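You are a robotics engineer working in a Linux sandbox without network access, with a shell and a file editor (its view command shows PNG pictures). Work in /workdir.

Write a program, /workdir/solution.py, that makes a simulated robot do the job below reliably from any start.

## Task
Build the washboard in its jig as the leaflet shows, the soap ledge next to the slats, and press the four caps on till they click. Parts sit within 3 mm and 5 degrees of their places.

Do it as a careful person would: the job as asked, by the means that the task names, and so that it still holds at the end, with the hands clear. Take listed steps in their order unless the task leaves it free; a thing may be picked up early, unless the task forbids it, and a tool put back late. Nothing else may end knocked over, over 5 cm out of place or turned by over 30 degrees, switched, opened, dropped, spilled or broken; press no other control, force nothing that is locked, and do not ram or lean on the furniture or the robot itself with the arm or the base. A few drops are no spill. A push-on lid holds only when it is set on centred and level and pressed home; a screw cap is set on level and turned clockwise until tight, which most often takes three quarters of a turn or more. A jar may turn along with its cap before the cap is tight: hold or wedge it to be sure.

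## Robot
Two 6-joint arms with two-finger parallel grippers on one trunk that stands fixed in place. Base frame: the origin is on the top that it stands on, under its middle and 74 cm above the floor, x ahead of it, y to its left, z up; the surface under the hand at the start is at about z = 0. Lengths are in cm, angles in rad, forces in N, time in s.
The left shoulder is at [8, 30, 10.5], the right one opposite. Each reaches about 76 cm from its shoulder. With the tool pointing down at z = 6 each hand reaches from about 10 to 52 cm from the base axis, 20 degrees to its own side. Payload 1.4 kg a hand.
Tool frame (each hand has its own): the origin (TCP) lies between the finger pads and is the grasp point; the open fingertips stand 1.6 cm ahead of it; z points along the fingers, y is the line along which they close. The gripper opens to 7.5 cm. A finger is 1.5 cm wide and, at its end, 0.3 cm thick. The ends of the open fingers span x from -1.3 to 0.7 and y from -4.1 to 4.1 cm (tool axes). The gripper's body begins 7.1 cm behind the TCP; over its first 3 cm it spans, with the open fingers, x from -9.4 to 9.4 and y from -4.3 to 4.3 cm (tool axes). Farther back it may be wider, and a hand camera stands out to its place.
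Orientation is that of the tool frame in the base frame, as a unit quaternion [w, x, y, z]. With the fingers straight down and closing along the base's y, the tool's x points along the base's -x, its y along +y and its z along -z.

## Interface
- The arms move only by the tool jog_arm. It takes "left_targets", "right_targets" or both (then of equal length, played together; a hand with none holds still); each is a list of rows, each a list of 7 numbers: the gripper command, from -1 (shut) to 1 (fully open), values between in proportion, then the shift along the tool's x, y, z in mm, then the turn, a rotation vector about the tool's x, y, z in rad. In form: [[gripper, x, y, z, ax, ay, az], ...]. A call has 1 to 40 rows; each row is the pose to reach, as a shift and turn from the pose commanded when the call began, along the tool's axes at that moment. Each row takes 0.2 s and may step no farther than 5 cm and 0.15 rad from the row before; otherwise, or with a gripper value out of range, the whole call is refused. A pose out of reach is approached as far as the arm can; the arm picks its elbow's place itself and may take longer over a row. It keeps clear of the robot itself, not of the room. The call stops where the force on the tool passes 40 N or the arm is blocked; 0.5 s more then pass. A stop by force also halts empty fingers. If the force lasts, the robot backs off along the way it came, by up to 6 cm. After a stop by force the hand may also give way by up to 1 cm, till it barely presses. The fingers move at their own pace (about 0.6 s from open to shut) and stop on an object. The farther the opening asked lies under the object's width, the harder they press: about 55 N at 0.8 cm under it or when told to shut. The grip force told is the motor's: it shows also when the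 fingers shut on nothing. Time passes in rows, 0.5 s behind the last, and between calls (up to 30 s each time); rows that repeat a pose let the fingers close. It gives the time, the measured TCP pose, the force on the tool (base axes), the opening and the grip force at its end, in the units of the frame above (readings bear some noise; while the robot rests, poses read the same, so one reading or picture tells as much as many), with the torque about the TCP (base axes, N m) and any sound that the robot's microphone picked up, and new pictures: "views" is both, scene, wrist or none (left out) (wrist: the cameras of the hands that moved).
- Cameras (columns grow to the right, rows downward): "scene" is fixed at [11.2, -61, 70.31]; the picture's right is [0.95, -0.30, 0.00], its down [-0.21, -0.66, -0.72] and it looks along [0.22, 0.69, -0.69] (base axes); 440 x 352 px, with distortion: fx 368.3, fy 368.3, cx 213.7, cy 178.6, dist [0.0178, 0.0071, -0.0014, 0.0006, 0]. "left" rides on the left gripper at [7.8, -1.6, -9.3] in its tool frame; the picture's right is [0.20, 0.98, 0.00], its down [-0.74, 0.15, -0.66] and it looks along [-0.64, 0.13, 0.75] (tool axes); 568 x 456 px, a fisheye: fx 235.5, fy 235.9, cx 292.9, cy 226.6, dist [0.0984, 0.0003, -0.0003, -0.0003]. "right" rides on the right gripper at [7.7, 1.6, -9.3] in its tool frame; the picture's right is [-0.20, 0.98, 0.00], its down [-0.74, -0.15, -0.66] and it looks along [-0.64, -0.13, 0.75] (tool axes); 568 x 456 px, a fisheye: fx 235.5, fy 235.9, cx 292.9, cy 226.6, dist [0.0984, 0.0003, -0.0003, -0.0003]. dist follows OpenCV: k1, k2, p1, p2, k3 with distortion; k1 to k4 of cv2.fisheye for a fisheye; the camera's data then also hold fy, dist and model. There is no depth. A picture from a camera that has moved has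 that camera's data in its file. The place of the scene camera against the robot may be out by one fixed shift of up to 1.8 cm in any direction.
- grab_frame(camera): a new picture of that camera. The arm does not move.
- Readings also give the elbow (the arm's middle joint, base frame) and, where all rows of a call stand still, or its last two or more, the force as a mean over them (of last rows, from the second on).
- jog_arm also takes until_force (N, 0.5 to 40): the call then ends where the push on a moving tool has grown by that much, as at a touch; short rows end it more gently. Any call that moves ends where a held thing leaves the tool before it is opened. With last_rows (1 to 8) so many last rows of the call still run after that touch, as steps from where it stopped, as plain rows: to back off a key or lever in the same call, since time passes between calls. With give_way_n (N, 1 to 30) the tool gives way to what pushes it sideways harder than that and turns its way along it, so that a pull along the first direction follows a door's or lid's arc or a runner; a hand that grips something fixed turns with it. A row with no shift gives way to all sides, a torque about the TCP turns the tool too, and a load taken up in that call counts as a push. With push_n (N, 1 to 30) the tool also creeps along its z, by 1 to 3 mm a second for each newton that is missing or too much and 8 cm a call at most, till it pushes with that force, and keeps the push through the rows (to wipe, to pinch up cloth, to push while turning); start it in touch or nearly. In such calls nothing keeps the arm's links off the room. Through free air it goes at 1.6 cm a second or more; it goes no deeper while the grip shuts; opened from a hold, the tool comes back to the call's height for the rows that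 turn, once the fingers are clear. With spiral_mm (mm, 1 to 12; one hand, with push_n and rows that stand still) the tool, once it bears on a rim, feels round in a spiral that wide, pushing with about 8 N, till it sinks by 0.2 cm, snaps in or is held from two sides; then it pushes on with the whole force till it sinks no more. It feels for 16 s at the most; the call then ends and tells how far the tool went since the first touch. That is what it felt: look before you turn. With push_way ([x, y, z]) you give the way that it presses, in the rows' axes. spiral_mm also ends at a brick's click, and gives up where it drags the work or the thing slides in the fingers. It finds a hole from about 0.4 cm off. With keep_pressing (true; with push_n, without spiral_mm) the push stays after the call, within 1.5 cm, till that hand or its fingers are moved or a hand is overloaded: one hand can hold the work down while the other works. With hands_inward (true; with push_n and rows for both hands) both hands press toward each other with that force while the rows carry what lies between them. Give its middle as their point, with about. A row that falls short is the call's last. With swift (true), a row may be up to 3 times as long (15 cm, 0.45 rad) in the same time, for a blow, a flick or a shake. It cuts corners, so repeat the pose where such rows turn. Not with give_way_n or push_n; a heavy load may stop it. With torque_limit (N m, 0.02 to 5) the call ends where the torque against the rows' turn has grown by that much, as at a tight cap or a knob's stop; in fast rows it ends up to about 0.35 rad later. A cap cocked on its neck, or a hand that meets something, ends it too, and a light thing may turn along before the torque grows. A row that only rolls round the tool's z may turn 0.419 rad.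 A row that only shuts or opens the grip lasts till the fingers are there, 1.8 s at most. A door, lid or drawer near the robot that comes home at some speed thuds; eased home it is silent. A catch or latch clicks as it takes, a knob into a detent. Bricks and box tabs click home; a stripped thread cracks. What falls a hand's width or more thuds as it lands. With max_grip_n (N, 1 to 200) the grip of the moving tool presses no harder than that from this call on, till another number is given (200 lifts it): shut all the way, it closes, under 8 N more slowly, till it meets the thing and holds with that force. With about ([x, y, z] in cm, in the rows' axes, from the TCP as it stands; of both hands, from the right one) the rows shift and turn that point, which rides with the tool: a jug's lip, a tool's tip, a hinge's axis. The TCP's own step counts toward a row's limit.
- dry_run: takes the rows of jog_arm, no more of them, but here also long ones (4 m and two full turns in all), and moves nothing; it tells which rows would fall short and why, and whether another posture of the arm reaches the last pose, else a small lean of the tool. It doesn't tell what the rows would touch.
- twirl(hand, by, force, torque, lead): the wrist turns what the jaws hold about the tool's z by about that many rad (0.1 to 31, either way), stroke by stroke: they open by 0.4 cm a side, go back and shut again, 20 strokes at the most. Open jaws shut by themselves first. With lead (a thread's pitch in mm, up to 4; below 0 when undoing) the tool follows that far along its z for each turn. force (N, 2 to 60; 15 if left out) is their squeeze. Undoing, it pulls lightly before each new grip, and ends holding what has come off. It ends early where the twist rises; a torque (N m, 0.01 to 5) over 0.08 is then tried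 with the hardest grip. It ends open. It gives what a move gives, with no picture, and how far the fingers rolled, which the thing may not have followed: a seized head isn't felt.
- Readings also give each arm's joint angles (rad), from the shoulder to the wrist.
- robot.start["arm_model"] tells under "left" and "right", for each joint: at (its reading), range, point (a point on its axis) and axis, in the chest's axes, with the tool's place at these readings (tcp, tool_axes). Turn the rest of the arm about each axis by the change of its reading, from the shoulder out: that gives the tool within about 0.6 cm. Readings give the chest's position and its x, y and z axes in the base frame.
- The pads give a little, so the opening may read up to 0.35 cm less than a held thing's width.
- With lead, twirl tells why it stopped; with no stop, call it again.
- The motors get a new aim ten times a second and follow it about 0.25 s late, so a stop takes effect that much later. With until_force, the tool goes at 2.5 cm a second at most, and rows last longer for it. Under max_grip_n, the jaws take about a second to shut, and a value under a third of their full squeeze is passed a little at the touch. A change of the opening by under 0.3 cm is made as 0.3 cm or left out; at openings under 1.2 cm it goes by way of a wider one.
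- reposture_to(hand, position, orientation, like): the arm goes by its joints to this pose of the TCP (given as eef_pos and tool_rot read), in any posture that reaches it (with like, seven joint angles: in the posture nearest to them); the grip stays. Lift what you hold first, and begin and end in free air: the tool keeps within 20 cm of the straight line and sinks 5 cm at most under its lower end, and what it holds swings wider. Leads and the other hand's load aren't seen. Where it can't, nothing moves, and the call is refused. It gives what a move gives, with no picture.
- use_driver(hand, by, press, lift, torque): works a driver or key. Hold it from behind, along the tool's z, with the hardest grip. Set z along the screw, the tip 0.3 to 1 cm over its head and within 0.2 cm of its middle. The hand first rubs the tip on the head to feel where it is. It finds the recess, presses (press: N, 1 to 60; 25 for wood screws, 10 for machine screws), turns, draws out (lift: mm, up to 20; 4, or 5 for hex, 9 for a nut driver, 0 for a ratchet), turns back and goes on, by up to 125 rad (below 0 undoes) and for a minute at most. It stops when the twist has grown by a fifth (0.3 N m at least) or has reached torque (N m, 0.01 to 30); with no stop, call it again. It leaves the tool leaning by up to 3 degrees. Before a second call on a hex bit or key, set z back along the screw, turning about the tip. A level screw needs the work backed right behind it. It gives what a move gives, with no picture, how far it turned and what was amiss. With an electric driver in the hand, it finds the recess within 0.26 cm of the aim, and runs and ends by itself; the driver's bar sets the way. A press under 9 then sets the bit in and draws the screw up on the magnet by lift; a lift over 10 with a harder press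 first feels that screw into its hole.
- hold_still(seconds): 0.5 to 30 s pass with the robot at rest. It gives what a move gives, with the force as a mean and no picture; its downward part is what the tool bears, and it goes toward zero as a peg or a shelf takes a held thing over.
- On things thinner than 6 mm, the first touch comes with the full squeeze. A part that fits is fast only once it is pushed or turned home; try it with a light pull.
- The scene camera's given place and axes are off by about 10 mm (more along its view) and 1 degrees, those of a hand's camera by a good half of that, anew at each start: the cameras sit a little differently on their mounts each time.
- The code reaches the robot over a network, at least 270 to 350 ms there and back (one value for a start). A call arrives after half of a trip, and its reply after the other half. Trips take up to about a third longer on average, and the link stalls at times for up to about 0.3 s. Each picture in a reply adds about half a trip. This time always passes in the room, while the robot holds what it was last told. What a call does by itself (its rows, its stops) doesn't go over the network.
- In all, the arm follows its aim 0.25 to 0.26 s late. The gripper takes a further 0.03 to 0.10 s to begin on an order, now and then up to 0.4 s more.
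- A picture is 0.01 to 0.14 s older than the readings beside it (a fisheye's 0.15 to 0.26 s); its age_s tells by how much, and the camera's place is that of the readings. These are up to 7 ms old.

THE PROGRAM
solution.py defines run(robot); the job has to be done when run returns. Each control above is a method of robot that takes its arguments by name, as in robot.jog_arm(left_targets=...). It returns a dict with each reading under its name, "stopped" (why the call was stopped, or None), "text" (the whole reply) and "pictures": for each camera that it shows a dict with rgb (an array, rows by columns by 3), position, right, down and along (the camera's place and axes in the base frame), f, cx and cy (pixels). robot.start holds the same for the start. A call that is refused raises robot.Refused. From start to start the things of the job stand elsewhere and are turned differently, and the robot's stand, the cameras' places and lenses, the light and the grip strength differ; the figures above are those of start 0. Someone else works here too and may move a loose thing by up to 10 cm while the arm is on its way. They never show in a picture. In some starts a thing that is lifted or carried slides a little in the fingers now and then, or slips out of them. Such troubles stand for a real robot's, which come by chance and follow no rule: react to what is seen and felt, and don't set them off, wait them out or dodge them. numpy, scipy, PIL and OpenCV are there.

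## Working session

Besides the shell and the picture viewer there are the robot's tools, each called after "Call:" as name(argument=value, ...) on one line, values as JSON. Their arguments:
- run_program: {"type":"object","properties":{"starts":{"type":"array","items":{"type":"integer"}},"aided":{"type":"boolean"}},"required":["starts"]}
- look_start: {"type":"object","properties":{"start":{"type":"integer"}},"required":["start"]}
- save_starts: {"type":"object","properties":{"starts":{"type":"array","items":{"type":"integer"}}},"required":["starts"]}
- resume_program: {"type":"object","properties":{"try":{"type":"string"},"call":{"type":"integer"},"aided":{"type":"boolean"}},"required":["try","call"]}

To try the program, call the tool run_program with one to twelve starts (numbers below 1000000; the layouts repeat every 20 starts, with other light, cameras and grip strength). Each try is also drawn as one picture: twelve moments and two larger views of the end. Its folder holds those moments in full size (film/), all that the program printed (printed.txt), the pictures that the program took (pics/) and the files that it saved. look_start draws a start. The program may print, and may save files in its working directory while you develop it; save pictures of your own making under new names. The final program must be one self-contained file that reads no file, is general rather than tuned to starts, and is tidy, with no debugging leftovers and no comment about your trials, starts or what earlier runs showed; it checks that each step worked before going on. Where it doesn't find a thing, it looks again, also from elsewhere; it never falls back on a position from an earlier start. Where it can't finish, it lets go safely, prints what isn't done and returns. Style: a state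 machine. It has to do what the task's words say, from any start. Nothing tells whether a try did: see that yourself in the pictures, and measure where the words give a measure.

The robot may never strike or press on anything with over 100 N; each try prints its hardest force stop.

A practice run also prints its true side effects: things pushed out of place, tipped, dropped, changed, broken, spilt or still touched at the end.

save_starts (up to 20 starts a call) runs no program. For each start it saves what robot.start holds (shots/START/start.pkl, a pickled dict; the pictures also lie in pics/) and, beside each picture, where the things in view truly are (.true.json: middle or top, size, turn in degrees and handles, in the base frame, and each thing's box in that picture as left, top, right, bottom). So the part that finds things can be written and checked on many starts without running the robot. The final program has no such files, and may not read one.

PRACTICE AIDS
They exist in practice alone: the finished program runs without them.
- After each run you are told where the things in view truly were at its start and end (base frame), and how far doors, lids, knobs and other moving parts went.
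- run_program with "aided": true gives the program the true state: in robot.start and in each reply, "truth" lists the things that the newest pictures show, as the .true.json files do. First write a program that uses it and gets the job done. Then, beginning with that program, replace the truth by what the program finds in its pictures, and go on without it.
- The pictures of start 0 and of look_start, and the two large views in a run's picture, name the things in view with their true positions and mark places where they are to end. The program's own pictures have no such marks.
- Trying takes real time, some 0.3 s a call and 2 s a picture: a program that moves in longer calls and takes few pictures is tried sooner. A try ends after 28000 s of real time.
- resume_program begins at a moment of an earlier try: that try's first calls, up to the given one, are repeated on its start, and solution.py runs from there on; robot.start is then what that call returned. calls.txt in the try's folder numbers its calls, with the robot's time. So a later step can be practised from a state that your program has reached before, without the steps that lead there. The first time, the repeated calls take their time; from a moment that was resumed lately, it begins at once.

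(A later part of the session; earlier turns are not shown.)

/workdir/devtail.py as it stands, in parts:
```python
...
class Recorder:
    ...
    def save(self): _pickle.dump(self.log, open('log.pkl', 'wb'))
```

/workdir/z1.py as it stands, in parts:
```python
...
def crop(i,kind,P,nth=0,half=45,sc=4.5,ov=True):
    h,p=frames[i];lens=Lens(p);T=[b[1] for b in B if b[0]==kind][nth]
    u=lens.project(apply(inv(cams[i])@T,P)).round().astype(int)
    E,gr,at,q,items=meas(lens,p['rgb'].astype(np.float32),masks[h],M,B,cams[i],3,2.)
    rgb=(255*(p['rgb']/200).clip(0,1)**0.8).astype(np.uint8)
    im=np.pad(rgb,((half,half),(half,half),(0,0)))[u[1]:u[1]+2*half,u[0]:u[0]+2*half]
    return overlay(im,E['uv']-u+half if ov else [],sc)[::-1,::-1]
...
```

```bash
cd /workdir && sed -n 1640,1990p solution.py
```

```text
    def scan(self, arm, x, y, half_length, half_width):
        """Looks at a part of the bench, and there for whatever is missing."""
        self.use(arm)
        arm.opening = FULL_OPENING
        arm.move(*route(self.world, arm, vantage(self.world, arm, patch(x, y, half_length, half_width))))
        view = self.world.look(arm)
        search(self.world, view)
        return view

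    def seat(self):
        """Where the step's part is to lie, given how the stiles lie, or for a cap the strips."""
        jig, step = self.world.jig.pose, self.step
        if jig is None:
            raise Trouble('the jig is not where it was')
        if not step.contacts:
            return jig @ step.local
        points, shifts = np.c_[step.contacts, np.zeros(len(step.contacts))], []
        bases = [other.body for other in self.steps if other.kind == ('strip' if step.kind == 'cap' else 'stile')]
        for point in points:
            base = bases[int(point[1] > 0)]
            shifts.append(apply(inv(jig) @ base.pose @ inv(base.seat), point + (0, 0, step.local[2, 3]))[0] - point)
        span = points[-1] - points[0]
        turn = np.cross(span, shifts[-1] - shifts[0])[2] / (span @ span + 1e-9)
        return jig @ pose(*np.mean(shifts, 0)[:2]) @ step.local @ pose(yaw=turn)

    def sits(self, body):
        return np.abs(misfit(body.kind, body.place, self.seat())).max() < SEAT_TOLERANCE

    def built_in(self, body):
        """Whether the step needs no more doing. Sight doesn't tell that of a cap."""
        return body.kind != 'cap' and self.sits(body)

    def goal(self):
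        """Where the part in hand is to lie."""
        plan = self.plan
        return facing(plan.body.kind, self.seat(), plan.end) if plan.purpose == 'seat' else plan.end

    def heights(self):
        """From how far over its goal the part in hand may touch, and from how far it is let go."""
        how = HANDLING[self.plan.body.kind]
        return (how.entry, how.drop) if self.plan.purpose == 'seat' else (0.2, 0)

    def holding_at(self, height):
        """The pose of the tool that has the part in hand so high over its goal."""
        return raised(self.goal(), height) @ inv(self.plan.body.pose)

    def offset(self):
        return misfit(self.plan.body.kind, self.plan.body.place, self.goal())

    def survey(self):
        """Shows the jig to each arm, so that its errors are known against it, and then the board on its side."""
        world = self.world
        if world.jig.pose is None:
            return self.find
        if not self.tour:
            return self.choose
        arm, body = self.tour.pop(0)
        if body is not world.jig:
            self.scan(arm, *expected_place(world, body), 17, 14)
        elif not arm.errors.any():
            self.scan(arm, *body.pose[:2, 3], 17, 12)
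        return self.survey

    def find(self):
        """Takes one more look for a missing thing: first about the place where it is expected, then all over."""
        world = self.world
        places = {body: [(*expected_place(world, body) + offset, *size) for offset, size in AROUND] + SWEEP
                  for body in world.missing() if expected_place(world, body) is not None}
        body = min(places, key=lambda body: body.searches // NEAR_SEARCHES)
        if body.searches >= len(places[body]):
            print(f'No {body.kind} is to be found.')
            return self.give_up
        place = places[body][body.searches]
        for other in places:
            other.searches += places[other] == places[body]
        self.scan(world.arms[int(place[1] < -2)], *place)
        return self.survey

    def choose(self):
        """Takes up the leaflet's next step, and plans a move towards it. A part that lies on the jig goes first."""
        world = self.world
        if not self.undone():
            return self.finish
        step, self.plan = self.undone()[0], None
        self.step = step
        if step.tries >= MOST_TRIES:
            return self.give_up
        if step.local[2, 3] > self.level:
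            return self.inspect
        if step.misses >= MISSES_PER_GRIP and step.kind in ('slat', 'strip'):
            return self.suspect
        if any(body.searches < NEAR_SEARCHES and expected_place(world, body) is not None for body in world.missing()):
            return self.find
        spare = [body for body in world.known() if body.kind == step.kind and body.seat is None]
        on_jig = [body for body in spare if overlap(body, world.jig)]
        for body in on_jig:
            if self.built_in(body):
                return self.tick_off(body)
        if not spare:
            return self.find
        self.plan = plan_step(world, on_jig or spare, raised(self.seat(), HANDLING[step.kind].drop))
        if self.plan:
            return self.examine
        for body in on_jig or spare:
            world.lose(body)
        raise Trouble('no part can be gripped as it seems to lie')

    def inspect(self):
        """Looks over a finished layer before the next one covers it, and again at each part that seems amiss.

        A part that isn't there is to do again.
        """
        world, layer = self.world, [step for step in self.steps if step.local[2, 3] == self.level]
        view = self.scan(self.arm, *world.jig.pose[:2, 3], 17, 12)
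        for step, frame in [(step, step.body.pose) for step in layer if not borne_out(world, view, step.body, 0.3)]:
            view = self.scan(self.arm, *frame[:2, 3], *np.abs(frame[:2, :2]) @ step.body.shape.high[:2])
            if not borne_out(world, view, step.body, 0.3):
                world.lose(step.body)
                step.body.seat = step.body = None
        self.level = self.step.local[2, 3]
        return self.survey

    def suspect(self):
        """Looks closely at the stiles under a part that doesn't go in. One that was knocked askew is to do again."""
        world, self.step.misses, self.level = self.world, 0, NOTCH_FLOOR
        for side in {int(y > 0) for _, y in self.step.contacts}:
            stile = self.steps[side].body
            view = self.scan(world.arms[1 - side], *apply(stile.pose, (STUD_X[0], 0, 0))[0, :2], 6, 4)
            if canted(world, view, stile):
                stile.seat = self.steps[side].body = None
        return self.survey

    def lies_as_planned(self, view):
        """Whether the part to be gripped is still where the plan has it. If it is gone, the view is searched."""
        world, body = self.world, self.plan.body
        if body.pose is not None and body.match.support < CHANCE:
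            world.lose(body)
        if body.pose is None:
            search(world, view)
            return False
        return np.abs(misfit(body.kind, body.pose, self.plan.origin)).max() < 1

    def examine(self):
        """Looks closely at how the part lies. The stance of a cap or a tumbled part shows only from above."""
        world, arm, body = self.world, self.plan.arm, self.plan.body
        self.use(arm)
        arm.opening, overhead = FULL_OPENING, body.kind == 'cap' or body.tumbled
        spine = apply(body.pose, np.outer([-1, 0, 1], (body.shape.high[0], 0, 0)))
        tool = vantage(world, arm, spine) if overhead else drawn_up(body.pose @ self.plan.grip, 4)
        arm.move(*route(world, arm, tool))
        body.jump = level_axes(body.pose) * NUDGE
        view = self.look()
        if body.pose is not None:
            reconsider(world, view, body)
        if self.lies_as_planned(view) and not self.built_in(body):
            return self.hover if overhead else self.reach
        self.step.tries += 1
        return self.survey

    def hover(self):
        self.arm.move(*route(self.world, self.arm, drawn_up(self.plan.body.pose @ self.plan.grip, 4)))
        return self.reach

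    def reach(self):
        """Brings the open fingers about the part, looking on the way down."""
        world, arm, body, grip = self.world, self.arm, self.plan.body, self.plan.grip
        arm.opening = roomiest_opening(world, body.pose @ grip, body)
        for height in (2, 0, 0):
            arm.move(drawn_up(body.pose @ grip, height), pace=0.3, settle=True)
            if not self.lies_as_planned(self.look()):
                raise Trouble('the part is not where it was')
            miss = np.abs(diff(arm.tool, body.pose @ grip)[:3]).max()
            if miss < 0.12:
                break
        if miss > 0.6:
            raise Trouble('the fingers do not get about the part')
        return self.grip

    def grip(self):
        """Shuts the fingers, which squares the part between them. A cap that is on its stud is never lifted."""
        arm, body = self.arm, self.plan.body
        off = diff(self.plan.grip, inv(body.pose) @ arm.tool) * (1, 0, 1, 0, 1, 0)
        on_stud = body.kind == 'cap' and self.sits(body)
        arm.grip(0)
        if not arm.holds(body, spare=0.1):
            self.world.lose(body)
            raise Trouble('the fingers missed the part, or caught something else too')
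        arm.heard = ''
        self.world.put(body, inv(self.plan.grip @ step(off)), GRIP_SPREAD, SLIDE, arm)
        return self.press if on_stud else self.align if self.world.laden(body) else self.carry

    def carry(self):
        """Lifts the part and takes it over its goal, looking at every stride whether it has slid in the fingers."""
        arm = self.arm
        arm.move(raised(arm.tool, 1.5), pace=0.3)
        self.look()
        for _ in range(MOST_STRIDES):
            stops = route(self.world, arm, self.holding_at(self.heights()[0] + 1.5))
            leg = first_leg(arm, stops)
            arm.move(*leg, pace=0.7, settle=leg is stops)
            self.look()
            if leg is stops:
                return self.align
        raise Trouble('the part does not get over its goal')

    def align(self):
        """Brings the part to just over where it first touches."""
        for _ in range(2):
            self.arm.move(self.holding_at(self.heights()[0] + 0.45), pace=0.3, settle=True)
            self.look()
            miss = np.abs(self.offset()[:, :2]).max()
            if miss < 0.15:
                break
        if miss > 0.8 and self.plan.purpose == 'seat':
            raise Trouble('the part does not get over its seat')
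        return self.lower

    def lower(self):
        """Lowers the part slowly, shaking it and moving it to and fro, which lets it find its seat."""
        arm, step = self.arm, self.step
        entry, drop = self.heights()
        seeking = np.arange(entry + 0.2, max(drop - 0.2, 0.05), -0.02)
        shifts = np.outer(np.r_[seeking, np.linspace(seeking[-1], drop - 0.25, 5), [drop - 0.25] * 4], (0, 0, 1))
        if self.plan.purpose == 'seat':
            splay = arm.read[:3, :3] @ arm.give[:3]
            shifts[:len(seeking)] += rosette(len(seeking), SEARCH_RADII[step.misses % len(SEARCH_RADII)])
            shifts[:len(seeking), :2] += np.outer(np.clip(seeking - entry, -0.6, 0), splay[:2] / splay[2])
        rows = pose(*shifts.T) @ arm.aim(self.holding_at(0))
        arm.play(arm.shaken(rows, np.r_[[0.6] * (len(rows) - 2), 0, 0]))
        self.look()
        if self.plan.purpose != 'seat':
            return self.release
        offset = self.offset()
        down, beside = offset[:, 2].max() < drop + SEAT_TOLERANCE, np.linalg.norm(offset[:, :2].mean(0)) > CAP_RADIUS
        if step.kind == 'cap' and (SNAP in arm.heard or (down and not beside)):
            return self.press
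        if step.kind != 'cap' and down:
            return self.release
        step.misses += 1
        if step.misses % MISSES_PER_GRIP == 0:
            raise Trouble('the part does not go in')
        if step.kind == 'cap':
            self.rejudge_depth(offset[:, 2].mean() - entry)
        return self.align

    def rejudge_depth(self, excess):
        """A cap that seems to rest too high on top of its stud is farther from the camera than it seemed."""
        arm, cap = self.arm, self.plan.body
        sight = (cap.pose - arm.eye)[:3, 3]
        if abs(excess) < 0.35:
            cap.pose = pose(*0.8 * excess * sight / max(-arm.tool[2, :3] @ sight, 5)) @ cap.pose

    def press(self):
        """Presses the cap ever harder till it has clicked."""
        arm, rest, give, force = self.arm, self.arm.command, self.arm.give, 0
        while SNAP not in arm.heard and force < FULL_PRESS:
            arm.play(arm.shaken(rest @ step(np.outer(force + np.array([1, 2, 2, 2, 2, 2]), give)), np.full(6, 0.6)))
            force += 2
        arm.play(rest @ step(np.outer(np.linspace(force, -0.4, 8), give)))
        if SNAP not in arm.heard and not self.is_fast():
            raise Trouble('the cap did not click')
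        return self.release

    def is_fast(self):
        """Whether the cap stays on its stud under a light pull."""
        self.arm.move(self.holding_at(1.2), pace=0.3, settle=True)
        self.look()
        fast = self.offset()[:, 2].max() < 0.5
        if fast:
            self.arm.move(self.holding_at(0), pace=0.3, settle=True)
        return fast

    def release(self):
        """Lets go and draws the hand up. Slanted fingers first back off level, so that they don't lift the part."""
        world, arm, body = self.world, self.arm, self.plan.body
        world.put(body, self.goal() if self.heights()[1] else body.place, RELEASE_SPREAD, NUDGE)
        arm.grip(arm.width + RELEASE_GAP)
        back = pose(*(drawn_up(arm.tool, 1.8) - arm.tool)[:2, 3]) @ arm.tool
        arm.move(back, drawn_up(back, 2.5), pace=0.3)
        arm.opening = FULL_OPENING
        arm.move(raised(arm.tool, 2))
        return self.check

    def check(self):
        """Looks where the part has come to lie, and ticks off the step if that is its seat. A cap has clicked."""
        world, body = self.world, self.plan.body
        if self.plan.purpose == 'seat' and body.kind == 'cap':
            return self.tick_off(body)
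        if self.plan.purpose == 'tip':
            world.lose(body)
        view = world.look(self.arm)
        search(world, view)
        if self.plan.purpose != 'seat':
            self.step.tries += 1
            return self.survey
        if body.pose is not None and not borne_out(world, view, body, NEAR_MISS):
            world.lose(body)
        if body.pose is None or not self.sits(body):
            raise Trouble('the part does not sit')
        return self.tick_off(body)

    def tick_off(self, body):
        self.step.body, body.seat = body, facing(body.kind, self.step.local, inv(self.world.jig.pose) @ body.pose)
        return self.survey

    def recover(self):
        """Gets the hand clear after trouble. A part that is still held is laid down, to be gripped afresh."""
        world, arm, body = self.world, self.arm, self.arm.load
        if body and not arm.holds(body):
            world.lose(body)
        elif body and self.plan.purpose == 'seat' and (SNAP in arm.heard if body.kind == 'cap' else world.laden(body)):
            return self.release
        if arm.elbow < ELBOW_STRAIGHT:
            arm.bend_elbow()
        if arm.load:
            self.plan.purpose, self.plan.end = 'relay', place_to_set_down(world, body, self.plan.origin)
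            return self.carry
        arm.grip(max(arm.opening, arm.width + RELEASE_GAP if arm.opening == 0 else 0))
        arm.move(drawn_up(arm.tool, np.clip(WARY_HEIGHT + FINGER_TIP - arm.tool[2, 3], 0.1, 6)), pace=0.5)
        return self.survey

    def finish(self):
        self.use(None)
        print('The washboard is built.')

    def give_up(self):
        """Tells what is left to do, lowers what the hand still holds onto what lies under it, and parks the arms."""
        print('Not done:', ', '.join(step.name for step in self.undone()))
        arm, body = self.arm, self.arm.load
        if body:
            arm.move(raised(arm.tool, (resting(self.world, body, body.place) - body.place)[2, 3]), pace=0.3)
            self.world.put(body, body.place, RELEASE_SPREAD)
            arm.grip(arm.width + RELEASE_GAP)
            arm.move(drawn_up(arm.tool, 3), pace=0.3)
        self.use(None)


def run(robot):
    builder = Builder(robot)
    state = builder.survey
    while state:
        state = builder.advance(state)
```

Call:
run_program(starts=[107,108,109,110,111,112,113,114,115,116,117,118], aided=false)

```text
start 107: the program ran to its end; ended at 1359 s after 476 calls; force stops 0; side effects: none; picture: runs/050_start107/film.png
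truly, at the start (base frame, cm): notched stile middle [35.7, 21.7, 3.3], turned -91.0 degrees; cover strip middle [35.8, 26.9, 2.1], turned -91.0 degrees; notched stile middle [35.5, 11.3, 3.3], turned -91.0 degrees; cover strip middle [35.6, 16.5, 2.1], turned -91.0 degrees; ribbed slat middle [25.5, -30.8, 2.4], turned -87.0 degrees; ribbed slat middle [29.9, -30.6, 2.4], turned -87.0 degrees; ribbed slat middle [34.3, -30.4, 2.4], turned -87.0 degrees; ribbed slat middle [38.7, -30.2, 2.4], turned -87.0 degrees; ribbed slat middle [43.1, -30.0, 2.4], turned -87.0 degrees; name board middle [49.4, -29.7, 2.4], turned -87.0 degrees; stud cap middle [27.7, -43.5, 1.6], turned 93.0 degrees; stud cap middle [32.7, -43.3, 1.6], turned 93.0 degrees; stud cap middle [37.7, -43.1, 1.6], turned 93.0 degrees; stud cap middle [42.5, -40.9, 1.6], turned -98.0 degrees; slat board middle [38.2, -33.2, 0.8], turned -87.0 degrees; stile board middle [35.7, 19.1, 0.8], turned -91.0 degrees
truly, at the end (base frame, cm): notched stile middle [38.5, 0.4, 3.5], turned -90.0 degrees; cover strip middle [39.7, 0.4, 3.9], turned -90.0 degrees; notched stile middle [38.5, -14.3, 3.5], turned -90.0 degrees; cover strip middle [39.7, -14.4, 3.9], turned -90.0 degrees; ribbed slat middle [30.8, -6.9, 3.4], turned -90.0 degrees; ribbed slat middle [36.8, -6.9, 3.4], turned -90.0 degrees; ribbed slat middle [42.8, -6.9, 3.4], turned -90.0 degrees; ribbed slat middle [39.8, -7.1, 3.4], turned -90.0 degrees; ribbed slat middle [33.8, -6.9, 3.4], turned -90.0 degrees; name board middle [47.3, -7.0, 3.4], turned -90.0 degrees; stud cap middle [28.1, -14.3, 5.1], turned 92.0 degrees; stud cap middle [28.1, 0.4, 5.1], turned 92.0 degrees; stud cap middle [51.3, 0.4, 5.1], turned 93.0 degrees;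 stud cap middle [51.3, -14.3, 5.1], turned -101.0 degrees; slat board middle [38.2, -33.2, 0.8], turned -87.0 degrees; stile board middle [35.7, 19.1, 0.8], turned -91.0 degrees
The washboard is built.

start 108: the program ran to its end; ended at 1382 s after 484 calls; force stops 0; side effects: none; picture: runs/050_start108/film.png
truly, at the start (base frame, cm): notched stile middle [37.8, 26.9, 3.3], turned -86.0 degrees; cover strip middle [37.5, 32.1, 2.1], turned -86.0 degrees; notched stile middle [38.5, 16.5, 3.3], turned -86.0 degrees; cover strip middle [38.2, 21.7, 2.1], turned -86.0 degrees; ribbed slat middle [25.6, -25.7, 2.4], turned -90.0 degrees; ribbed slat middle [30.0, -25.7, 2.4], turned -90.0 degrees; ribbed slat middle [34.4, -25.6, 2.4], turned -90.0 degrees; ribbed slat middle [38.8, -25.6, 2.4], turned -90.0 degrees; ribbed slat middle [43.2, -25.6, 2.4], turned -90.0 degrees; name board middle [49.5, -25.6, 2.4], turned -90.0 degrees; stud cap middle [27.2, -38.5, 1.6], turned 90.0 degrees; stud cap middle [32.2, -38.4, 1.6], turned 90.0 degrees; stud cap middle [37.2, -38.4, 1.6], turned 90.0 degrees; stud cap middle [42.2, -38.4, 1.6], turned 90.0 degrees; slat board middle [38.2, -28.6, 0.8], turned -90.0 degrees; stile board middle [38.0, 24.3, 0.8], turned -86.0 degrees
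truly, at the end (base frame, cm): notched stile middle [38.5, 5.3, 3.5], turned -90.0 degrees; cover strip middle [39.7, 5.3, 3.9], turned -90.0 degrees; notched stile middle [38.5, -9.3, 3.5], turned -90.0 degrees; cover strip middle [39.7, -9.4, 3.9], turned -90.0 degrees; ribbed slat middle [30.7, -1.9, 3.4], turned -90.0 degrees; ribbed slat middle [33.7, -1.9, 3.4], turned -90.0 degrees; ribbed slat middle [42.8, -2.0, 3.4], turned -90.0 degrees; ribbed slat middle [39.8, -2.0, 3.4], turned -90.0 degrees; ribbed slat middle [36.8, -1.9, 3.4], turned -90.0 degrees; name board middle [47.2, -2.0, 3.4], turned -90.0 degrees; stud cap middle [51.3, 5.3, 5.1], turned 88.0 degrees; stud cap middle [28.1, -9.3, 5.1], turned 94.0 degrees; stud cap middle [51.3, -9.3, 5.1], turned 92.0 degrees; stud cap middle [28.1, 5.3, 5.1], turned 89.0 degrees; slat board middle [38.1, -28.7, 0.8], turned -90.0 degrees; stile board middle [38.0, 24.3, 0.8], turned -86.0 degrees
The washboard is built.

start 109: the program ran to its end; ended at 1461 s after 501 calls; force stops 0; side effects: none; picture: runs/050_start109/film.png
truly, at the start (base frame, cm): notched stile middle [30.6, 29.9, 3.3], turned -88.0 degrees; cover strip middle [30.5, 35.1, 2.1], turned -88.0 degrees; notched stile middle [30.9, 19.5, 3.3], turned -88.0 degrees; cover strip middle [30.8, 24.7, 2.1], turned -88.0 degrees; ribbed slat middle [21.2, -20.0, 2.4], turned -90.0 degrees; ribbed slat middle [25.6, -20.0, 2.4], turned -90.0 degrees; ribbed slat middle [30.0, -20.0, 2.4], turned -90.0 degrees; ribbed slat middle [34.4, -20.0, 2.4], turned -90.0 degrees; ribbed slat middle [38.8, -20.0, 2.4], turned -90.0 degrees; name board middle [45.1, -20.0, 2.4], turned -90.0 degrees; stud cap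 middle [23.7, -31.6, 1.6], turned -14.0 degrees; stud cap middle [27.8, -32.8, 1.6], turned 90.0 degrees; stud cap middle [32.8, -32.8, 1.6], turned 90.0 degrees; stud cap middle [37.8, -34.8, 1.6], turned 147.0 degrees; stile board middle [30.7, 27.3, 0.8], turned -88.0 degrees; slat board middle [33.8, -23.0, 0.8], turned -90.0 degrees
truly, at the end (base frame, cm): notched stile middle [33.5, 10.4, 3.5], turned -90.0 degrees; cover strip middle [34.8, 10.4, 3.9], turned -90.0 degrees; notched stile middle [33.5, -4.2, 3.5], turned -90.0 degrees; cover strip middle [34.6, -4.2, 3.9], turned -90.0 degrees; ribbed slat middle [25.8, 3.0, 3.4], turned -90.0 degrees; ribbed slat middle [28.8, 3.1, 3.4], turned -90.0 degrees; ribbed slat middle [31.8, 3.1, 3.4], turned -90.0 degrees; ribbed slat middle [37.8, 3.1, 3.4], turned -90.0 degrees; ribbed slat middle [34.8, 3.1, 3.4], turned -90.0 degrees; name board middle [42.3, 3.1, 3.4], turned -90.0 degrees; stud cap middle [46.3, 10.4, 5.1], turned -19.0 degrees; stud cap middle [46.3, -4.2, 5.1], turned 84.0 degrees; stud cap middle [23.1, -4.2, 5.1], turned 97.0 degrees; stud cap middle [23.1, 10.4, 5.1], turned 148.0 degrees; stile board middle [30.7, 27.3, 0.8], turned -88.0 degrees; slat board middle [33.8, -23.0, 0.8], turned -90.0 degrees
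The washboard is built.

start 110: the program ran to its end; ended at 1547 s after 528 calls; force stops 0; side effects: none; picture: runs/050_start110/film.png
truly, at the start (base frame, cm): notched stile middle [38.8, 25.1, 3.3], turned -90.0 degrees; cover strip middle [38.8, 30.3, 2.1], turned -90.0 degrees; notched stile middle [25.6, 13.3, 2.9], turned 91.0 degrees; cover strip middle [38.8, 19.9, 2.1], turned -90.0 degrees; ribbed slat middle [26.2, -25.0, 2.4], turned -90.0 degrees; ribbed slat middle [30.6, -25.0, 2.4], turned -90.0 degrees; ribbed slat middle [35.0, -25.0, 2.4], turned -90.0 degrees; ribbed slat middle [39.4, -25.0, 2.4], turned -90.0 degrees; ribbed slat middle [43.8, -25.0, 2.4], turned -90.0 degrees; name board middle [50.1, -25.0, 2.4], turned -90.0 degrees; stud cap middle [27.8, -37.8, 1.6], turned 90.0 degrees; stud cap middle [34.2, -37.3, 1.6], turned 19.0 degrees; stud cap middle [37.8, -37.8, 1.6], turned 90.0 degrees; stud cap middle [42.8, -37.8, 1.6], turned 90.0 degrees; slat board middle [38.8, -28.0, 0.8], turned -90.0 degrees; stile board middle [38.8, 22.5, 0.8], turned -90.0 degrees
truly, at the end (base frame, cm): notched stile middle [38.5, -9.3, 3.5], turned -90.0 degrees; cover strip middle [39.7, 5.2, 3.9], turned -90.0 degrees; notched stile middle [38.5, 5.3, 3.5], turned -90.0 degrees; cover strip middle [39.8, -9.4, 3.9], turned -90.0 degrees; ribbed slat middle [30.8, -2.0, 3.4], turned -90.0 degrees; ribbed slat middle [36.8, -1.9, 3.4], turned -90.0 degrees; ribbed slat middle [39.8, -2.0, 3.4], turned -90.0 degrees; ribbed slat middle [42.8, -2.0, 3.4], turned -90.0 degrees; ribbed slat middle [33.8, -2.0, 3.4], turned -90.0 degrees; name board middle [47.3, -2.0, 3.4], turned -90.0 degrees; stud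 cap middle [28.1, -9.3, 5.1], turned 89.0 degrees; stud cap middle [28.1, 5.3, 5.1], turned 20.0 degrees; stud cap middle [51.3, -9.3, 5.1], turned 89.0 degrees; stud cap middle [51.3, 5.3, 5.1], turned 92.0 degrees; slat board middle [38.8, -28.0, 0.8], turned -90.0 degrees; stile board middle [38.8, 22.5, 0.8], turned -90.0 degrees
The washboard is built.

start 111: the program ran to its end; ended at 1419 s after 487 calls; force stops 0; side effects: none; picture: runs/050_start111/film.png
truly, at the start (base frame, cm): notched stile middle [37.7, 34.3, 3.3], turned -89.0 degrees; cover strip middle [37.6, 39.5, 2.1], turned -89.0 degrees; notched stile middle [38.0, 23.9, 3.3], turned -89.0 degrees; cover strip middle [37.9, 29.1, 2.1], turned -89.0 degrees; ribbed slat middle [25.6, -14.5, 2.4], turned -92.0 degrees; ribbed slat middle [30.0, -14.6, 2.4], turned -92.0 degrees; ribbed slat middle [34.4, -14.8, 2.4], turned -92.0 degrees; ribbed slat middle [38.8, -14.9, 2.4], turned -92.0 degrees; ribbed slat middle [43.2, -15.0, 2.4], turned -92.0 degrees; name board middle [49.5, -15.2, 2.4], turned -92.0 degrees; stud cap middle [26.9, -27.4, 1.6], turned 88.0 degrees; stud cap middle [31.9, -27.5, 1.6], turned 88.0 degrees; stud cap middle [36.9, -27.6, 1.6], turned 88.0 degrees; stud cap middle [46.1, -26.3, 1.6], turned -102.0 degrees; stile board middle [37.8, 31.7, 0.8], turned -89.0 degrees; slat board middle [38.1, -17.9, 0.8], turned -92.0 degrees
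truly, at the end (base frame, cm): notched stile middle [38.5, 15.3, 3.5], turned -90.0 degrees; cover strip middle [39.8, 0.7, 3.9], turned -90.0 degrees; notched stile middle [38.5, 0.7, 3.5], turned -90.0 degrees; cover strip middle [39.8, 15.3, 3.9], turned -90.0 degrees; ribbed slat middle [42.8, 8.0, 3.4], turned -90.0 degrees; ribbed slat middle [39.8, 8.0, 3.4], turned -90.0 degrees; ribbed slat middle [36.9, 8.0, 3.4], turned -90.0 degrees; ribbed slat middle [33.8, 8.0, 3.4], turned -90.0 degrees; ribbed slat middle [30.8, 8.0, 3.4], turned -90.0 degrees; name board middle [47.3, 8.0, 3.4], turned -90.0 degrees; stud cap middle [51.3, 15.3, 5.1], turned 75.0 degrees; stud cap middle [51.3, 0.7, 5.1], turned 72.0 degrees; stud cap middle [28.1, 15.3, 5.1], turned -101.0 degrees; stile board middle [37.8, 31.7, 0.8], turned -89.0 degrees; teal t-shirt middle [32.2, -54.9, 3.5], its own corners (two of the hem, then the upper outer ends) [[34.7, -60.9, 0.1], [29.9, -55.8, 0.1], [33.3, -44.3, 0.1], [36.1, -52.5, 0.1]], the middle of its top edge [34.3, -53.3, 7.7], 17% lying open; slat board middle [38.1, -17.9, 0.8], turned -92.0 degrees
the right stile, carry: stopped in row 9 (left hand): the held thing left the tool; the commanded pose is now the measured one
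The washboard is built.

start 112: the program ran to its end; ended at 1414 s after 486 calls; force stops 0; side effects: none; picture: runs/050_start112/film.png
truly, at the start (base frame, cm): notched stile middle [29.2, 31.3, 3.3], turned -87.0 degrees; cover strip middle [37.0, 36.2, 2.1], turned -86.0 degrees; notched stile middle [38.0, 20.7, 3.3], turned -86.0 degrees; cover strip middle [37.7, 25.8, 2.1], turned -86.0 degrees; ribbed slat middle [26.2, -20.0, 2.4], turned -90.0 degrees; ribbed slat middle [30.6, -20.0, 2.4], turned -90.0 degrees; ribbed slat middle [35.0, -20.0, 2.4], turned -90.0 degrees; ribbed slat middle [39.4, -20.0, 2.4], turned -90.0 degrees; ribbed slat middle [43.8, -20.0, 2.4], turned -90.0 degrees; name board middle [50.1, -20.0, 2.4], turned -90.0 degrees; stud cap middle [27.8, -32.8, 1.6], turned 90.0 degrees; stud cap middle [32.8, -32.8, 1.6], turned 90.0 degrees; stud cap middle [37.8, -32.8, 1.6], turned 90.0 degrees; stud cap middle [42.8, -32.8, 1.6], turned 90.0 degrees; stile board middle [37.5, 28.4, 0.8], turned -86.0 degrees; slat board middle [38.8, -23.0, 0.8], turned -90.0 degrees
truly, at the end (base frame, cm): notched stile middle [38.6, 10.3, 3.5], turned -90.0 degrees; cover strip middle [39.8, 10.3, 3.9], turned -90.0 degrees; notched stile middle [38.5, -4.3, 3.5], turned -90.0 degrees; cover strip middle [39.8, -4.4, 3.9], turned -90.0 degrees; ribbed slat middle [30.9, 3.1, 3.4], turned -90.0 degrees; ribbed slat middle [36.9, 3.1, 3.4], turned -90.0 degrees; ribbed slat middle [42.8, 3.1, 3.4], turned -90.0 degrees; ribbed slat middle [39.9, 3.0, 3.4], turned -90.0 degrees; ribbed slat middle [33.9, 3.1, 3.4], turned -90.0 degrees; name board middle [47.3, 3.1, 3.4], turned -90.0 degrees; stud cap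 middle [51.4, 10.3, 5.1], turned 90.0 degrees; stud cap middle [28.1, -4.3, 5.1], turned 87.0 degrees; stud cap middle [51.3, -4.3, 5.1], turned 87.0 degrees; stud cap middle [28.2, 10.3, 5.1], turned 90.0 degrees; stile board middle [37.5, 28.4, 0.8], turned -86.0 degrees; slat board middle [38.8, -23.0, 0.8], turned -90.0 degrees
The washboard is built.

start 113: the program ran to its end; ended at 1486 s after 507 calls; force stops 0; side effects: none; picture: runs/050_start113/film.png
truly, at the start (base frame, cm): notched stile middle [37.9, 27.7, 3.3], turned -95.0 degrees; cover strip middle [38.3, 32.9, 2.1], turned -95.0 degrees; notched stile middle [37.0, 17.3, 3.3], turned -95.0 degrees; cover strip middle [37.5, 22.5, 2.1], turned -95.0 degrees; ribbed slat middle [26.2, -25.0, 2.4], turned -90.0 degrees; ribbed slat middle [30.6, -25.0, 2.4], turned -90.0 degrees; ribbed slat middle [35.0, -25.0, 2.4], turned -90.0 degrees; ribbed slat middle [39.4, -25.0, 2.4], turned -90.0 degrees; ribbed slat middle [43.8, -25.0, 2.4], turned -90.0 degrees; name board middle [50.1, -25.0, 2.4], turned -90.0 degrees; stud cap middle [27.8, -37.8, 1.6], turned 90.0 degrees; stud cap middle [32.8, -37.8, 1.6], turned 90.0 degrees; stud cap middle [38.8, -36.5, 1.6], turned -22.0 degrees; stud cap middle [42.5, -35.8, 1.6], turned -173.0 degrees; slat board middle [38.8, -28.0, 0.8], turned -90.0 degrees; stile board middle [37.7, 25.1, 0.8], turned -95.0 degrees
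truly, at the end (base frame, cm): notched stile middle [38.5, 5.3, 3.5], turned -90.0 degrees; cover strip middle [39.6, -9.3, 3.9], turned -90.0 degrees; notched stile middle [38.5, -9.3, 3.5], turned -90.0 degrees; cover strip middle [39.6, 5.3, 3.9], turned -90.0 degrees; ribbed slat middle [30.8, -2.0, 3.4], turned -90.0 degrees; ribbed slat middle [33.8, -2.0, 3.4], turned -90.0 degrees; ribbed slat middle [42.7, -2.0, 3.4], turned -90.0 degrees; ribbed slat middle [39.7, -2.0, 3.4], turned -90.0 degrees; ribbed slat middle [36.8, -2.0, 3.4], turned -90.0 degrees; name board middle [47.2, -2.0, 3.4], turned -90.0 degrees; stud cap middle [51.3, 5.3, 5.1], turned 88.0 degrees; stud cap middle [28.1, -9.3, 5.1], turned 98.0 degrees; stud cap middle [28.1, 5.3, 5.1], turned -23.0 degrees; stud cap middle [51.3, -9.3, 5.1], turned -173.0 degrees; slat board middle [38.8, -28.0, 0.8], turned -90.0 degrees; stile board middle [37.7, 25.1, 0.8], turned -95.0 degrees
The washboard is built.

start 114: the program ran to its end; ended at 1384 s after 470 calls; force stops 0; side effects: none; picture: runs/050_start114/film.png
truly, at the start (base frame, cm): notched stile middle [37.7, 23.7, 3.3], turned -91.0 degrees; cover strip middle [37.9, 28.9, 2.1], turned -91.0 degrees; notched stile middle [37.4, 13.3, 3.3], turned -91.0 degrees; cover strip middle [37.6, 18.5, 2.1], turned -91.0 degrees; ribbed slat middle [26.2, -30.0, 2.4], turned -90.0 degrees; ribbed slat middle [30.6, -30.0, 2.4], turned -90.0 degrees; ribbed slat middle [35.0, -30.0, 2.4], turned -90.0 degrees; ribbed slat middle [39.4, -30.0, 2.4], turned -90.0 degrees; ribbed slat middle [43.8, -30.0, 2.4], turned -90.0 degrees; name board middle [50.1, -30.0, 2.4], turned -90.0 degrees; stud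 cap middle [26.8, -42.1, 1.6], turned -126.0 degrees; stud cap middle [32.8, -42.8, 1.6], turned 90.0 degrees; stud cap middle [37.8, -42.8, 1.6], turned 90.0 degrees; stud cap middle [47.3, -42.3, 1.6], turned 16.0 degrees; slat board middle [38.8, -33.0, 0.8], turned -90.0 degrees; stile board middle [37.7, 21.1, 0.8], turned -91.0 degrees
truly, at the end (base frame, cm): notched stile middle [38.5, 0.3, 3.5], turned -90.0 degrees; cover strip middle [39.7, 0.4, 3.9], turned -90.0 degrees; notched stile middle [38.5, -14.3, 3.5], turned -90.0 degrees; cover strip middle [39.8, -14.3, 3.9], turned -90.0 degrees; ribbed slat middle [30.8, -6.9, 3.4], turned -90.0 degrees; ribbed slat middle [36.8, -7.0, 3.4], turned -90.0 degrees; ribbed slat middle [42.8, -6.9, 3.4], turned -90.0 degrees; ribbed slat middle [39.8, -7.0, 3.4], turned -90.0 degrees; ribbed slat middle [33.8, -6.9, 3.4], turned -90.0 degrees; name board middle [47.3, -7.0, 3.4], turned -90.0 degrees; stud cap middle [28.1, -14.3, 5.1], turned -126.0 degrees; stud cap middle [28.1, 0.3, 5.1], turned 91.0 degrees; stud cap middle [51.3, -14.3, 5.1], turned 95.0 degrees; stud cap middle [51.3, 0.3, 5.1], turned 17.0 degrees; slat board middle [38.8, -33.0, 0.8], turned -90.0 degrees; stile board middle [37.7, 21.1, 0.8], turned -91.0 degrees
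The washboard is built.

start 115: the program ran to its end; ended at 1412 s after 487 calls; force stops 0; side effects: none; picture: runs/050_start115/film.png
truly, at the start (base frame, cm): notched stile middle [36.3, 31.3, 3.3], turned -78.0 degrees; cover strip middle [35.2, 36.4, 2.1], turned -78.0 degrees; notched stile middle [33.2, 20.4, 3.3], turned -77.0 degrees; cover strip middle [37.3, 26.2, 2.1], turned -78.0 degrees; ribbed slat middle [26.2, -20.0, 2.4], turned -90.0 degrees; ribbed slat middle [30.6, -20.0, 2.4], turned -90.0 degrees; ribbed slat middle [35.0, -20.0, 2.4], turned -90.0 degrees; ribbed slat middle [39.4, -20.0, 2.4], turned -90.0 degrees; ribbed slat middle [43.8, -20.0, 2.4], turned -90.0 degrees; name board middle [50.1, -20.0, 2.4], turned -90.0 degrees; stud cap middle [27.8, -32.8, 1.6], turned 90.0 degrees; stud cap middle [33.9, -32.2, 1.6], turned 58.0 degrees; stud cap middle [39.2, -31.8, 1.6], turned -32.0 degrees; stud cap middle [42.8, -32.8, 1.6], turned 90.0 degrees; stile board middle [36.8, 28.7, 0.8], turned -78.0 degrees; slat board middle [38.8, -23.0, 0.8], turned -90.0 degrees
truly, at the end (base frame, cm): notched stile middle [38.6, -4.3, 3.5], turned -90.0 degrees; cover strip middle [39.7, 10.3, 3.9], turned -90.0 degrees; notched stile middle [38.6, 10.3, 3.5], turned -90.0 degrees; cover strip middle [39.8, -4.2, 3.9], turned -90.0 degrees; ribbed slat middle [30.9, 3.0, 3.4], turned -90.0 degrees; ribbed slat middle [33.9, 3.0, 3.4], turned -90.0 degrees; ribbed slat middle [42.9, 3.0, 3.4], turned -90.0 degrees; ribbed slat middle [39.9, 3.0, 3.4], turned -90.0 degrees; ribbed slat middle [36.9, 3.0, 3.4], turned -90.0 degrees; name board middle [47.3, 3.1, 3.4], turned -90.0 degrees; stud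 cap middle [51.4, 10.3, 5.1], turned 89.0 degrees; stud cap middle [28.2, -4.3, 5.1], turned 57.0 degrees; stud cap middle [51.4, -4.3, 5.1], turned -34.0 degrees; stud cap middle [28.2, 10.3, 5.1], turned 89.0 degrees; stile board middle [36.8, 28.7, 0.8], turned -78.0 degrees; slat board middle [38.8, -23.0, 0.8], turned -90.0 degrees
The washboard is built.

start 116: the program ran to its end; ended at 1482 s after 503 calls; force stops 0; side effects: none; picture: runs/050_start116/film.png
truly, at the start (base frame, cm): notched stile middle [31.9, 27.2, 3.3], turned -92.0 degrees; cover strip middle [32.1, 32.4, 2.1], turned -92.0 degrees; notched stile middle [28.7, 16.7, 3.3], turned 85.0 degrees; cover strip middle [31.7, 22.0, 2.1], turned -92.0 degrees; ribbed slat middle [21.2, -25.0, 2.4], turned -90.0 degrees; ribbed slat middle [25.6, -25.0, 2.4], turned -90.0 degrees; ribbed slat middle [30.0, -25.0, 2.4], turned -90.0 degrees; ribbed slat middle [34.4, -25.0, 2.4], turned -90.0 degrees; ribbed slat middle [38.8, -25.0, 2.4], turned -90.0 degrees; name board middle [45.1, -25.0, 2.4], turned -90.0 degrees; stud cap middle [22.8, -37.8, 1.6], turned 90.0 degrees; stud cap middle [27.8, -37.8, 1.6], turned 90.0 degrees; stud cap middle [32.8, -37.8, 1.6], turned 90.0 degrees; stud cap middle [36.5, -37.6, 1.6], turned -18.0 degrees; slat board middle [33.8, -28.0, 0.8], turned -90.0 degrees; stile board middle [31.8, 24.6, 0.8], turned -92.0 degrees
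truly, at the end (base frame, cm): notched stile middle [33.5, -9.3, 3.5], turned -90.0 degrees; cover strip middle [34.7, 5.2, 3.9], turned -90.0 degrees; notched stile middle [33.6, 5.3, 3.5], turned -90.0 degrees; cover strip middle [34.6, -9.4, 3.9], turned -90.0 degrees; ribbed slat middle [25.8, -2.0, 3.4], turned -90.0 degrees; ribbed slat middle [28.8, -2.0, 3.4], turned -90.0 degrees; ribbed slat middle [31.8, -2.0, 3.4], turned -90.0 degrees; ribbed slat middle [37.8, -2.0, 3.4], turned -90.0 degrees; ribbed slat middle [34.8, -2.0, 3.4], turned -90.0 degrees; name board middle [42.3, -2.0, 3.4], turned -90.0 degrees; stud cap middle [23.1, -9.3, 5.1], turned 105.0 degrees; stud cap middle [46.3, -9.3, 5.1], turned 91.0 degrees; stud cap middle [46.4, 5.3, 5.1], turned -20.0 degrees; slat board middle [33.8, -28.0, 0.8], turned -90.0 degrees; stile board middle [31.8, 24.6, 0.8], turned -92.0 degrees; teal t-shirt middle [27.2, -64.9, 3.5], its own corners (two of the hem, then the upper outer ends) [[29.7, -70.9, 0.1], [24.9, -65.8, 0.1], [28.3, -54.3, 0.1], [31.1, -62.5, 0.1]], the middle of its top edge [29.3, -63.3, 7.7], 17% lying open
The washboard is built.

start 117: the program ran to its end; ended at 1594 s after 539 calls; force stops 0; side effects: none; picture: runs/050_start117/film.png
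truly, at the start (base frame, cm): notched stile middle [37.7, 31.9, 3.3], turned -99.0 degrees; cover strip middle [38.5, 37.0, 2.1], turned -99.0 degrees; notched stile middle [36.2, 21.6, 3.3], turned -99.0 degrees; cover strip middle [36.9, 26.7, 2.1], turned -99.0 degrees; ribbed slat middle [26.2, -20.0, 2.4], turned -90.0 degrees; ribbed slat middle [30.6, -20.0, 2.4], turned -90.0 degrees; ribbed slat middle [35.0, -20.0, 2.4], turned -90.0 degrees; ribbed slat middle [39.4, -20.0, 2.4], turned -90.0 degrees; ribbed slat middle [43.8, -20.0, 2.4], turned -90.0 degrees; name board middle [50.1, -20.0, 2.4], turned -90.0 degrees; stud cap middle [27.8, -32.8, 1.6], turned 90.0 degrees; stud cap middle [32.8, -32.8, 1.6], turned 90.0 degrees; stud cap middle [38.8, -31.8, 1.6], turned -148.0 degrees; stud cap middle [43.4, -37.7, 0.8], turned -93.0 degrees; stile board middle [37.3, 29.3, 0.8], turned -99.0 degrees; slat board middle [38.8, -23.0, 0.8], turned -90.0 degrees
truly, at the end (base frame, cm): notched stile middle [38.5, -4.3, 3.5], turned -90.0 degrees; cover strip middle [39.8, -4.4, 3.9], turned -90.0 degrees; notched stile middle [38.5, 10.3, 3.5], turned -90.0 degrees; cover strip middle [39.8, 10.2, 3.9], turned -90.0 degrees; ribbed slat middle [30.9, 3.0, 3.4], turned -90.0 degrees; ribbed slat middle [33.8, 3.0, 3.4], turned -90.0 degrees; ribbed slat middle [42.8, 3.0, 3.4], turned -90.0 degrees; ribbed slat middle [39.8, 3.0, 3.4], turned -90.0 degrees; ribbed slat middle [36.9, 2.9, 3.4], turned -90.0 degrees; name board middle [47.3, 3.0, 3.4], turned -90.0 degrees; stud cap middle [51.3, 10.3, 5.1], turned 89.0 degrees; stud cap middle [51.3, -4.3, 5.1], turned 87.0 degrees; stud cap middle [28.1, -4.3, 5.1], turned 17.0 degrees; stile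 board middle [37.3, 29.3, 0.8], turned -99.0 degrees; slat board middle [38.8, -23.0, 0.8], turned -90.0 degrees; teal t-shirt middle [32.2, -59.9, 3.5], its own corners (two of the hem, then the upper outer ends) [[34.7, -65.9, 0.1], [29.9, -60.8, 0.1], [33.3, -49.3, 0.1], [36.1, -57.5, 0.1]], the middle of its top edge [34.3, -58.3, 7.7], 17% lying open
The washboard is built.

start 118: the program ran to its end; ended at 1265 s after 441 calls; force stops 0; side effects: none; picture: runs/050_start118/film.png
truly, at the start (base frame, cm): notched stile middle [27.3, 32.5, 3.3], turned -88.0 degrees; cover strip middle [27.1, 37.7, 2.1], turned -88.0 degrees; notched stile middle [27.6, 22.2, 3.3], turned -88.0 degrees; cover strip middle [27.4, 27.4, 2.1], turned -88.0 degrees; ribbed slat middle [16.2, -20.0, 2.4], turned -90.0 degrees; ribbed slat middle [20.6, -20.0, 2.4], turned -90.0 degrees; ribbed slat middle [25.0, -20.0, 2.4], turned -90.0 degrees; ribbed slat middle [29.4, -20.0, 2.4], turned -90.0 degrees; ribbed slat middle [33.8, -20.0, 2.4], turned -90.0 degrees; name board middle [40.1, -20.0, 2.4], turned -90.0 degrees; stud cap middle [17.8, -32.8, 1.6], turned 90.0 degrees; stud cap middle [22.8, -32.8, 1.6], turned 90.0 degrees; stud cap middle [27.8, -32.8, 1.6], turned 90.0 degrees; stud cap middle [31.9, -32.0, 1.6], turned -95.0 degrees; stile board middle [27.4, 29.9, 0.8], turned -88.0 degrees; slat board middle [28.8, -23.0, 0.8], turned -90.0 degrees
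truly, at the end (base frame, cm): notched stile middle [28.5, 10.3, 3.5], turned -90.0 degrees; cover strip middle [29.7, -4.2, 3.9], turned -90.0 degrees; notched stile middle [28.5, -4.3, 3.5], turned -90.0 degrees; cover strip middle [29.8, 10.3, 3.9], turned -90.0 degrees; ribbed slat middle [20.8, 3.1, 3.4], turned -90.0 degrees; ribbed slat middle [23.8, 3.1, 3.4], turned -90.0 degrees; ribbed slat middle [26.8, 3.1, 3.4], turned -90.0 degrees; ribbed slat middle [29.8, 3.1, 3.4], turned -90.0 degrees; ribbed slat middle [32.8, 3.1, 3.4], turned -90.0 degrees; name board middle [37.3, 3.0, 3.4], turned -90.0 degrees; stud cap middle [18.1, -4.3, 5.1], turned 114.0 degrees; stud cap middle [41.3, -4.3, 5.1], turned 74.0 degrees; stud cap middle [41.3, 10.3, 5.1], turned 75.0 degrees; stud cap middle [18.1, 10.3, 5.1], turned -96.0 degrees; stile board middle [27.4, 29.9, 0.8], turned -88.0 degrees; slat board middle [28.8, -23.0, 0.8], turned -90.0 degrees
The washboard is built.
```

View /workdir/runs/050_start111/film.png

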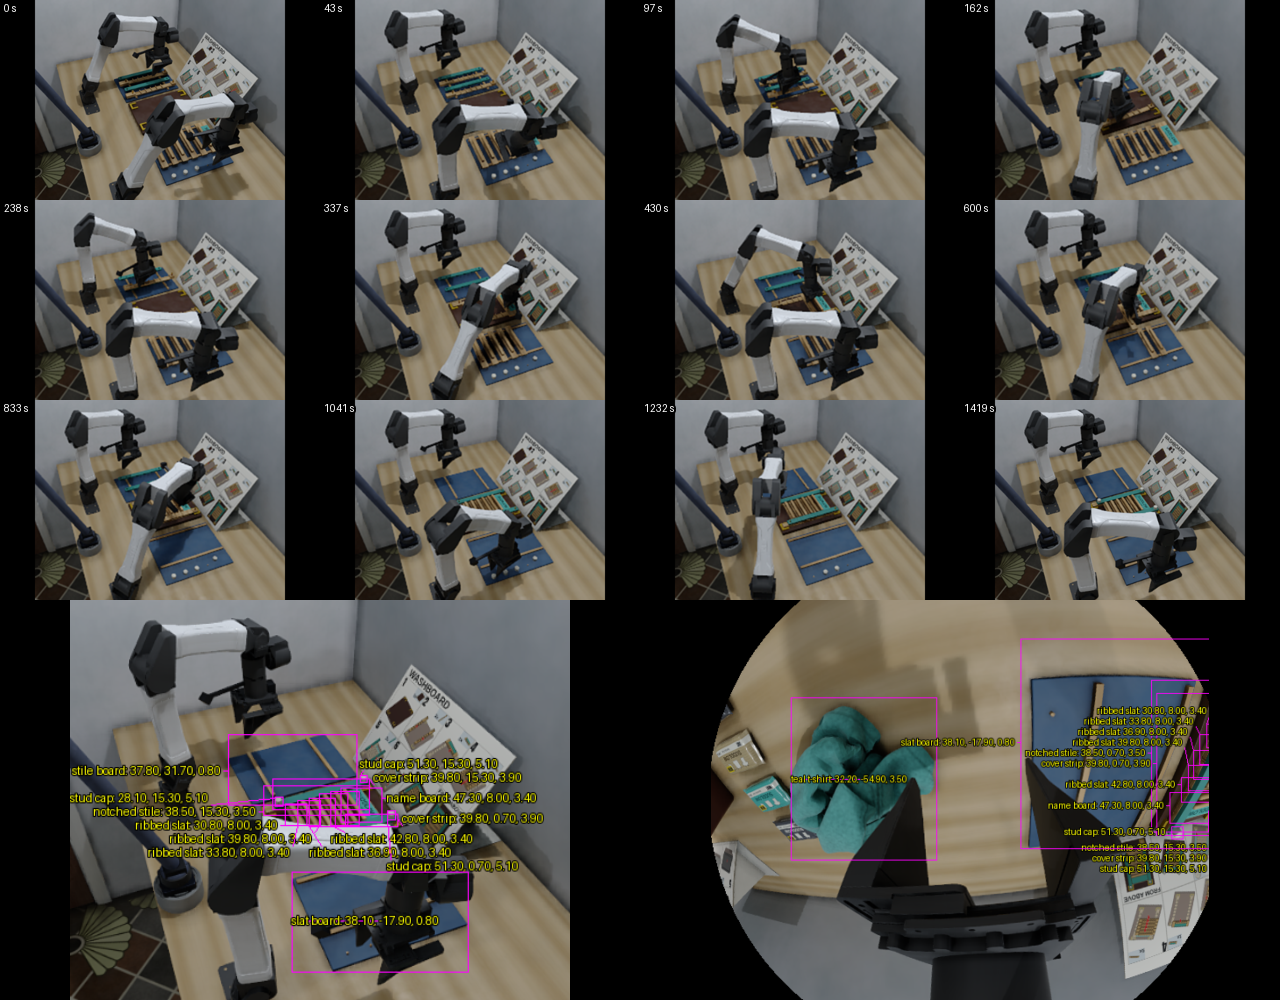

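```bash
cd /workdir && for s in 111 116 117; do echo "## $s"; ls runs/050_start$s runs/050_start$s/film | tr '\n' ' '; echo; ls runs/050_start$s/pics | tail -8 | tr '\n' ' '; echo; tail -3 runs/050_start$s/calls.txt | cut -c1-200; grep -ci snap runs/050_start$s/calls.txt; done
```

```text
## 111
runs/050_start111: calls.txt film film.png pics printed.txt solution.py  runs/050_start111/film: 00_0s.png 01_43s.png 02_97s.png 03_162s.png 04_238s.png 05_337s.png 06_430s.png 07_600s.png 08_833s.png 09_1041s.png 10_1232s.png 11_1419s.png 
526_right.json 526_right.png 528_right.json 528_right.png 530_right.json 530_right.png 533_right.json 533_right.png 
485 1412.3 s jog_arm
486 1414.2 s jog_arm
487 1418.4 s jog_arm
0
## 116
runs/050_start116: calls.txt film film.png pics printed.txt solution.py  runs/050_start116/film: 00_0s.png 01_42s.png 02_97s.png 03_152s.png 04_244s.png 05_346s.png 06_492s.png 07_679s.png 08_938s.png 09_1103s.png 10_1296s.png 11_1482s.png 
542_right.json 542_right.png 544_right.json 544_right.png 547_right.json 547_right.png 550_right.json 550_right.png 
501 1476.0 s jog_arm
502 1478.0 s jog_arm
503 1481.7 s jog_arm
0
## 117
runs/050_start117: calls.txt film film.png pics printed.txt solution.py  runs/050_start117/film: 00_0s.png 01_54s.png 02_111s.png 03_165s.png 04_251s.png 05_354s.png 06_565s.png 07_783s.png 08_1027s.png 09_1215s.png 10_1425s.png 11_1594s.png 
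581_right.json 581_right.png 583_right.json 583_right.png 585_right.json 585_right.png 588_right.json 588_right.png 
537 1587.5 s jog_arm
538 1589.4 s jog_arm
539 1593.5 s jog_arm
0
```

```bash
cd /workdir && python - <<'E'
from PIL import Image, ImageDraw
import glob
out=Image.new('RGB',(568*3,456*2))
for i,s in enumerate((111,116,117)):
    fs=sorted(glob.glob(f'runs/050_start{s}/pics/*_right.png'))
    im=Image.open(fs[-1]).convert('RGB'); ImageDraw.Draw(im).text((4,4),f'{s} {fs[-1][-13:]}',fill='yellow')
    out.paste(im,(568*i,0))
    f=sorted(glob.glob(f'runs/050_start{s}/film/*.png'))[-1]
    im=Image.open(f).convert('RGB'); w,h=im.size
    out.paste(im.crop((w*0.25,h*0.25,w*0.8,h*0.8)).resize((568,456),Image.LANCZOS),(568*i,456))
out.save('v/final_caps.png')
E
```

```text
(no output)
```

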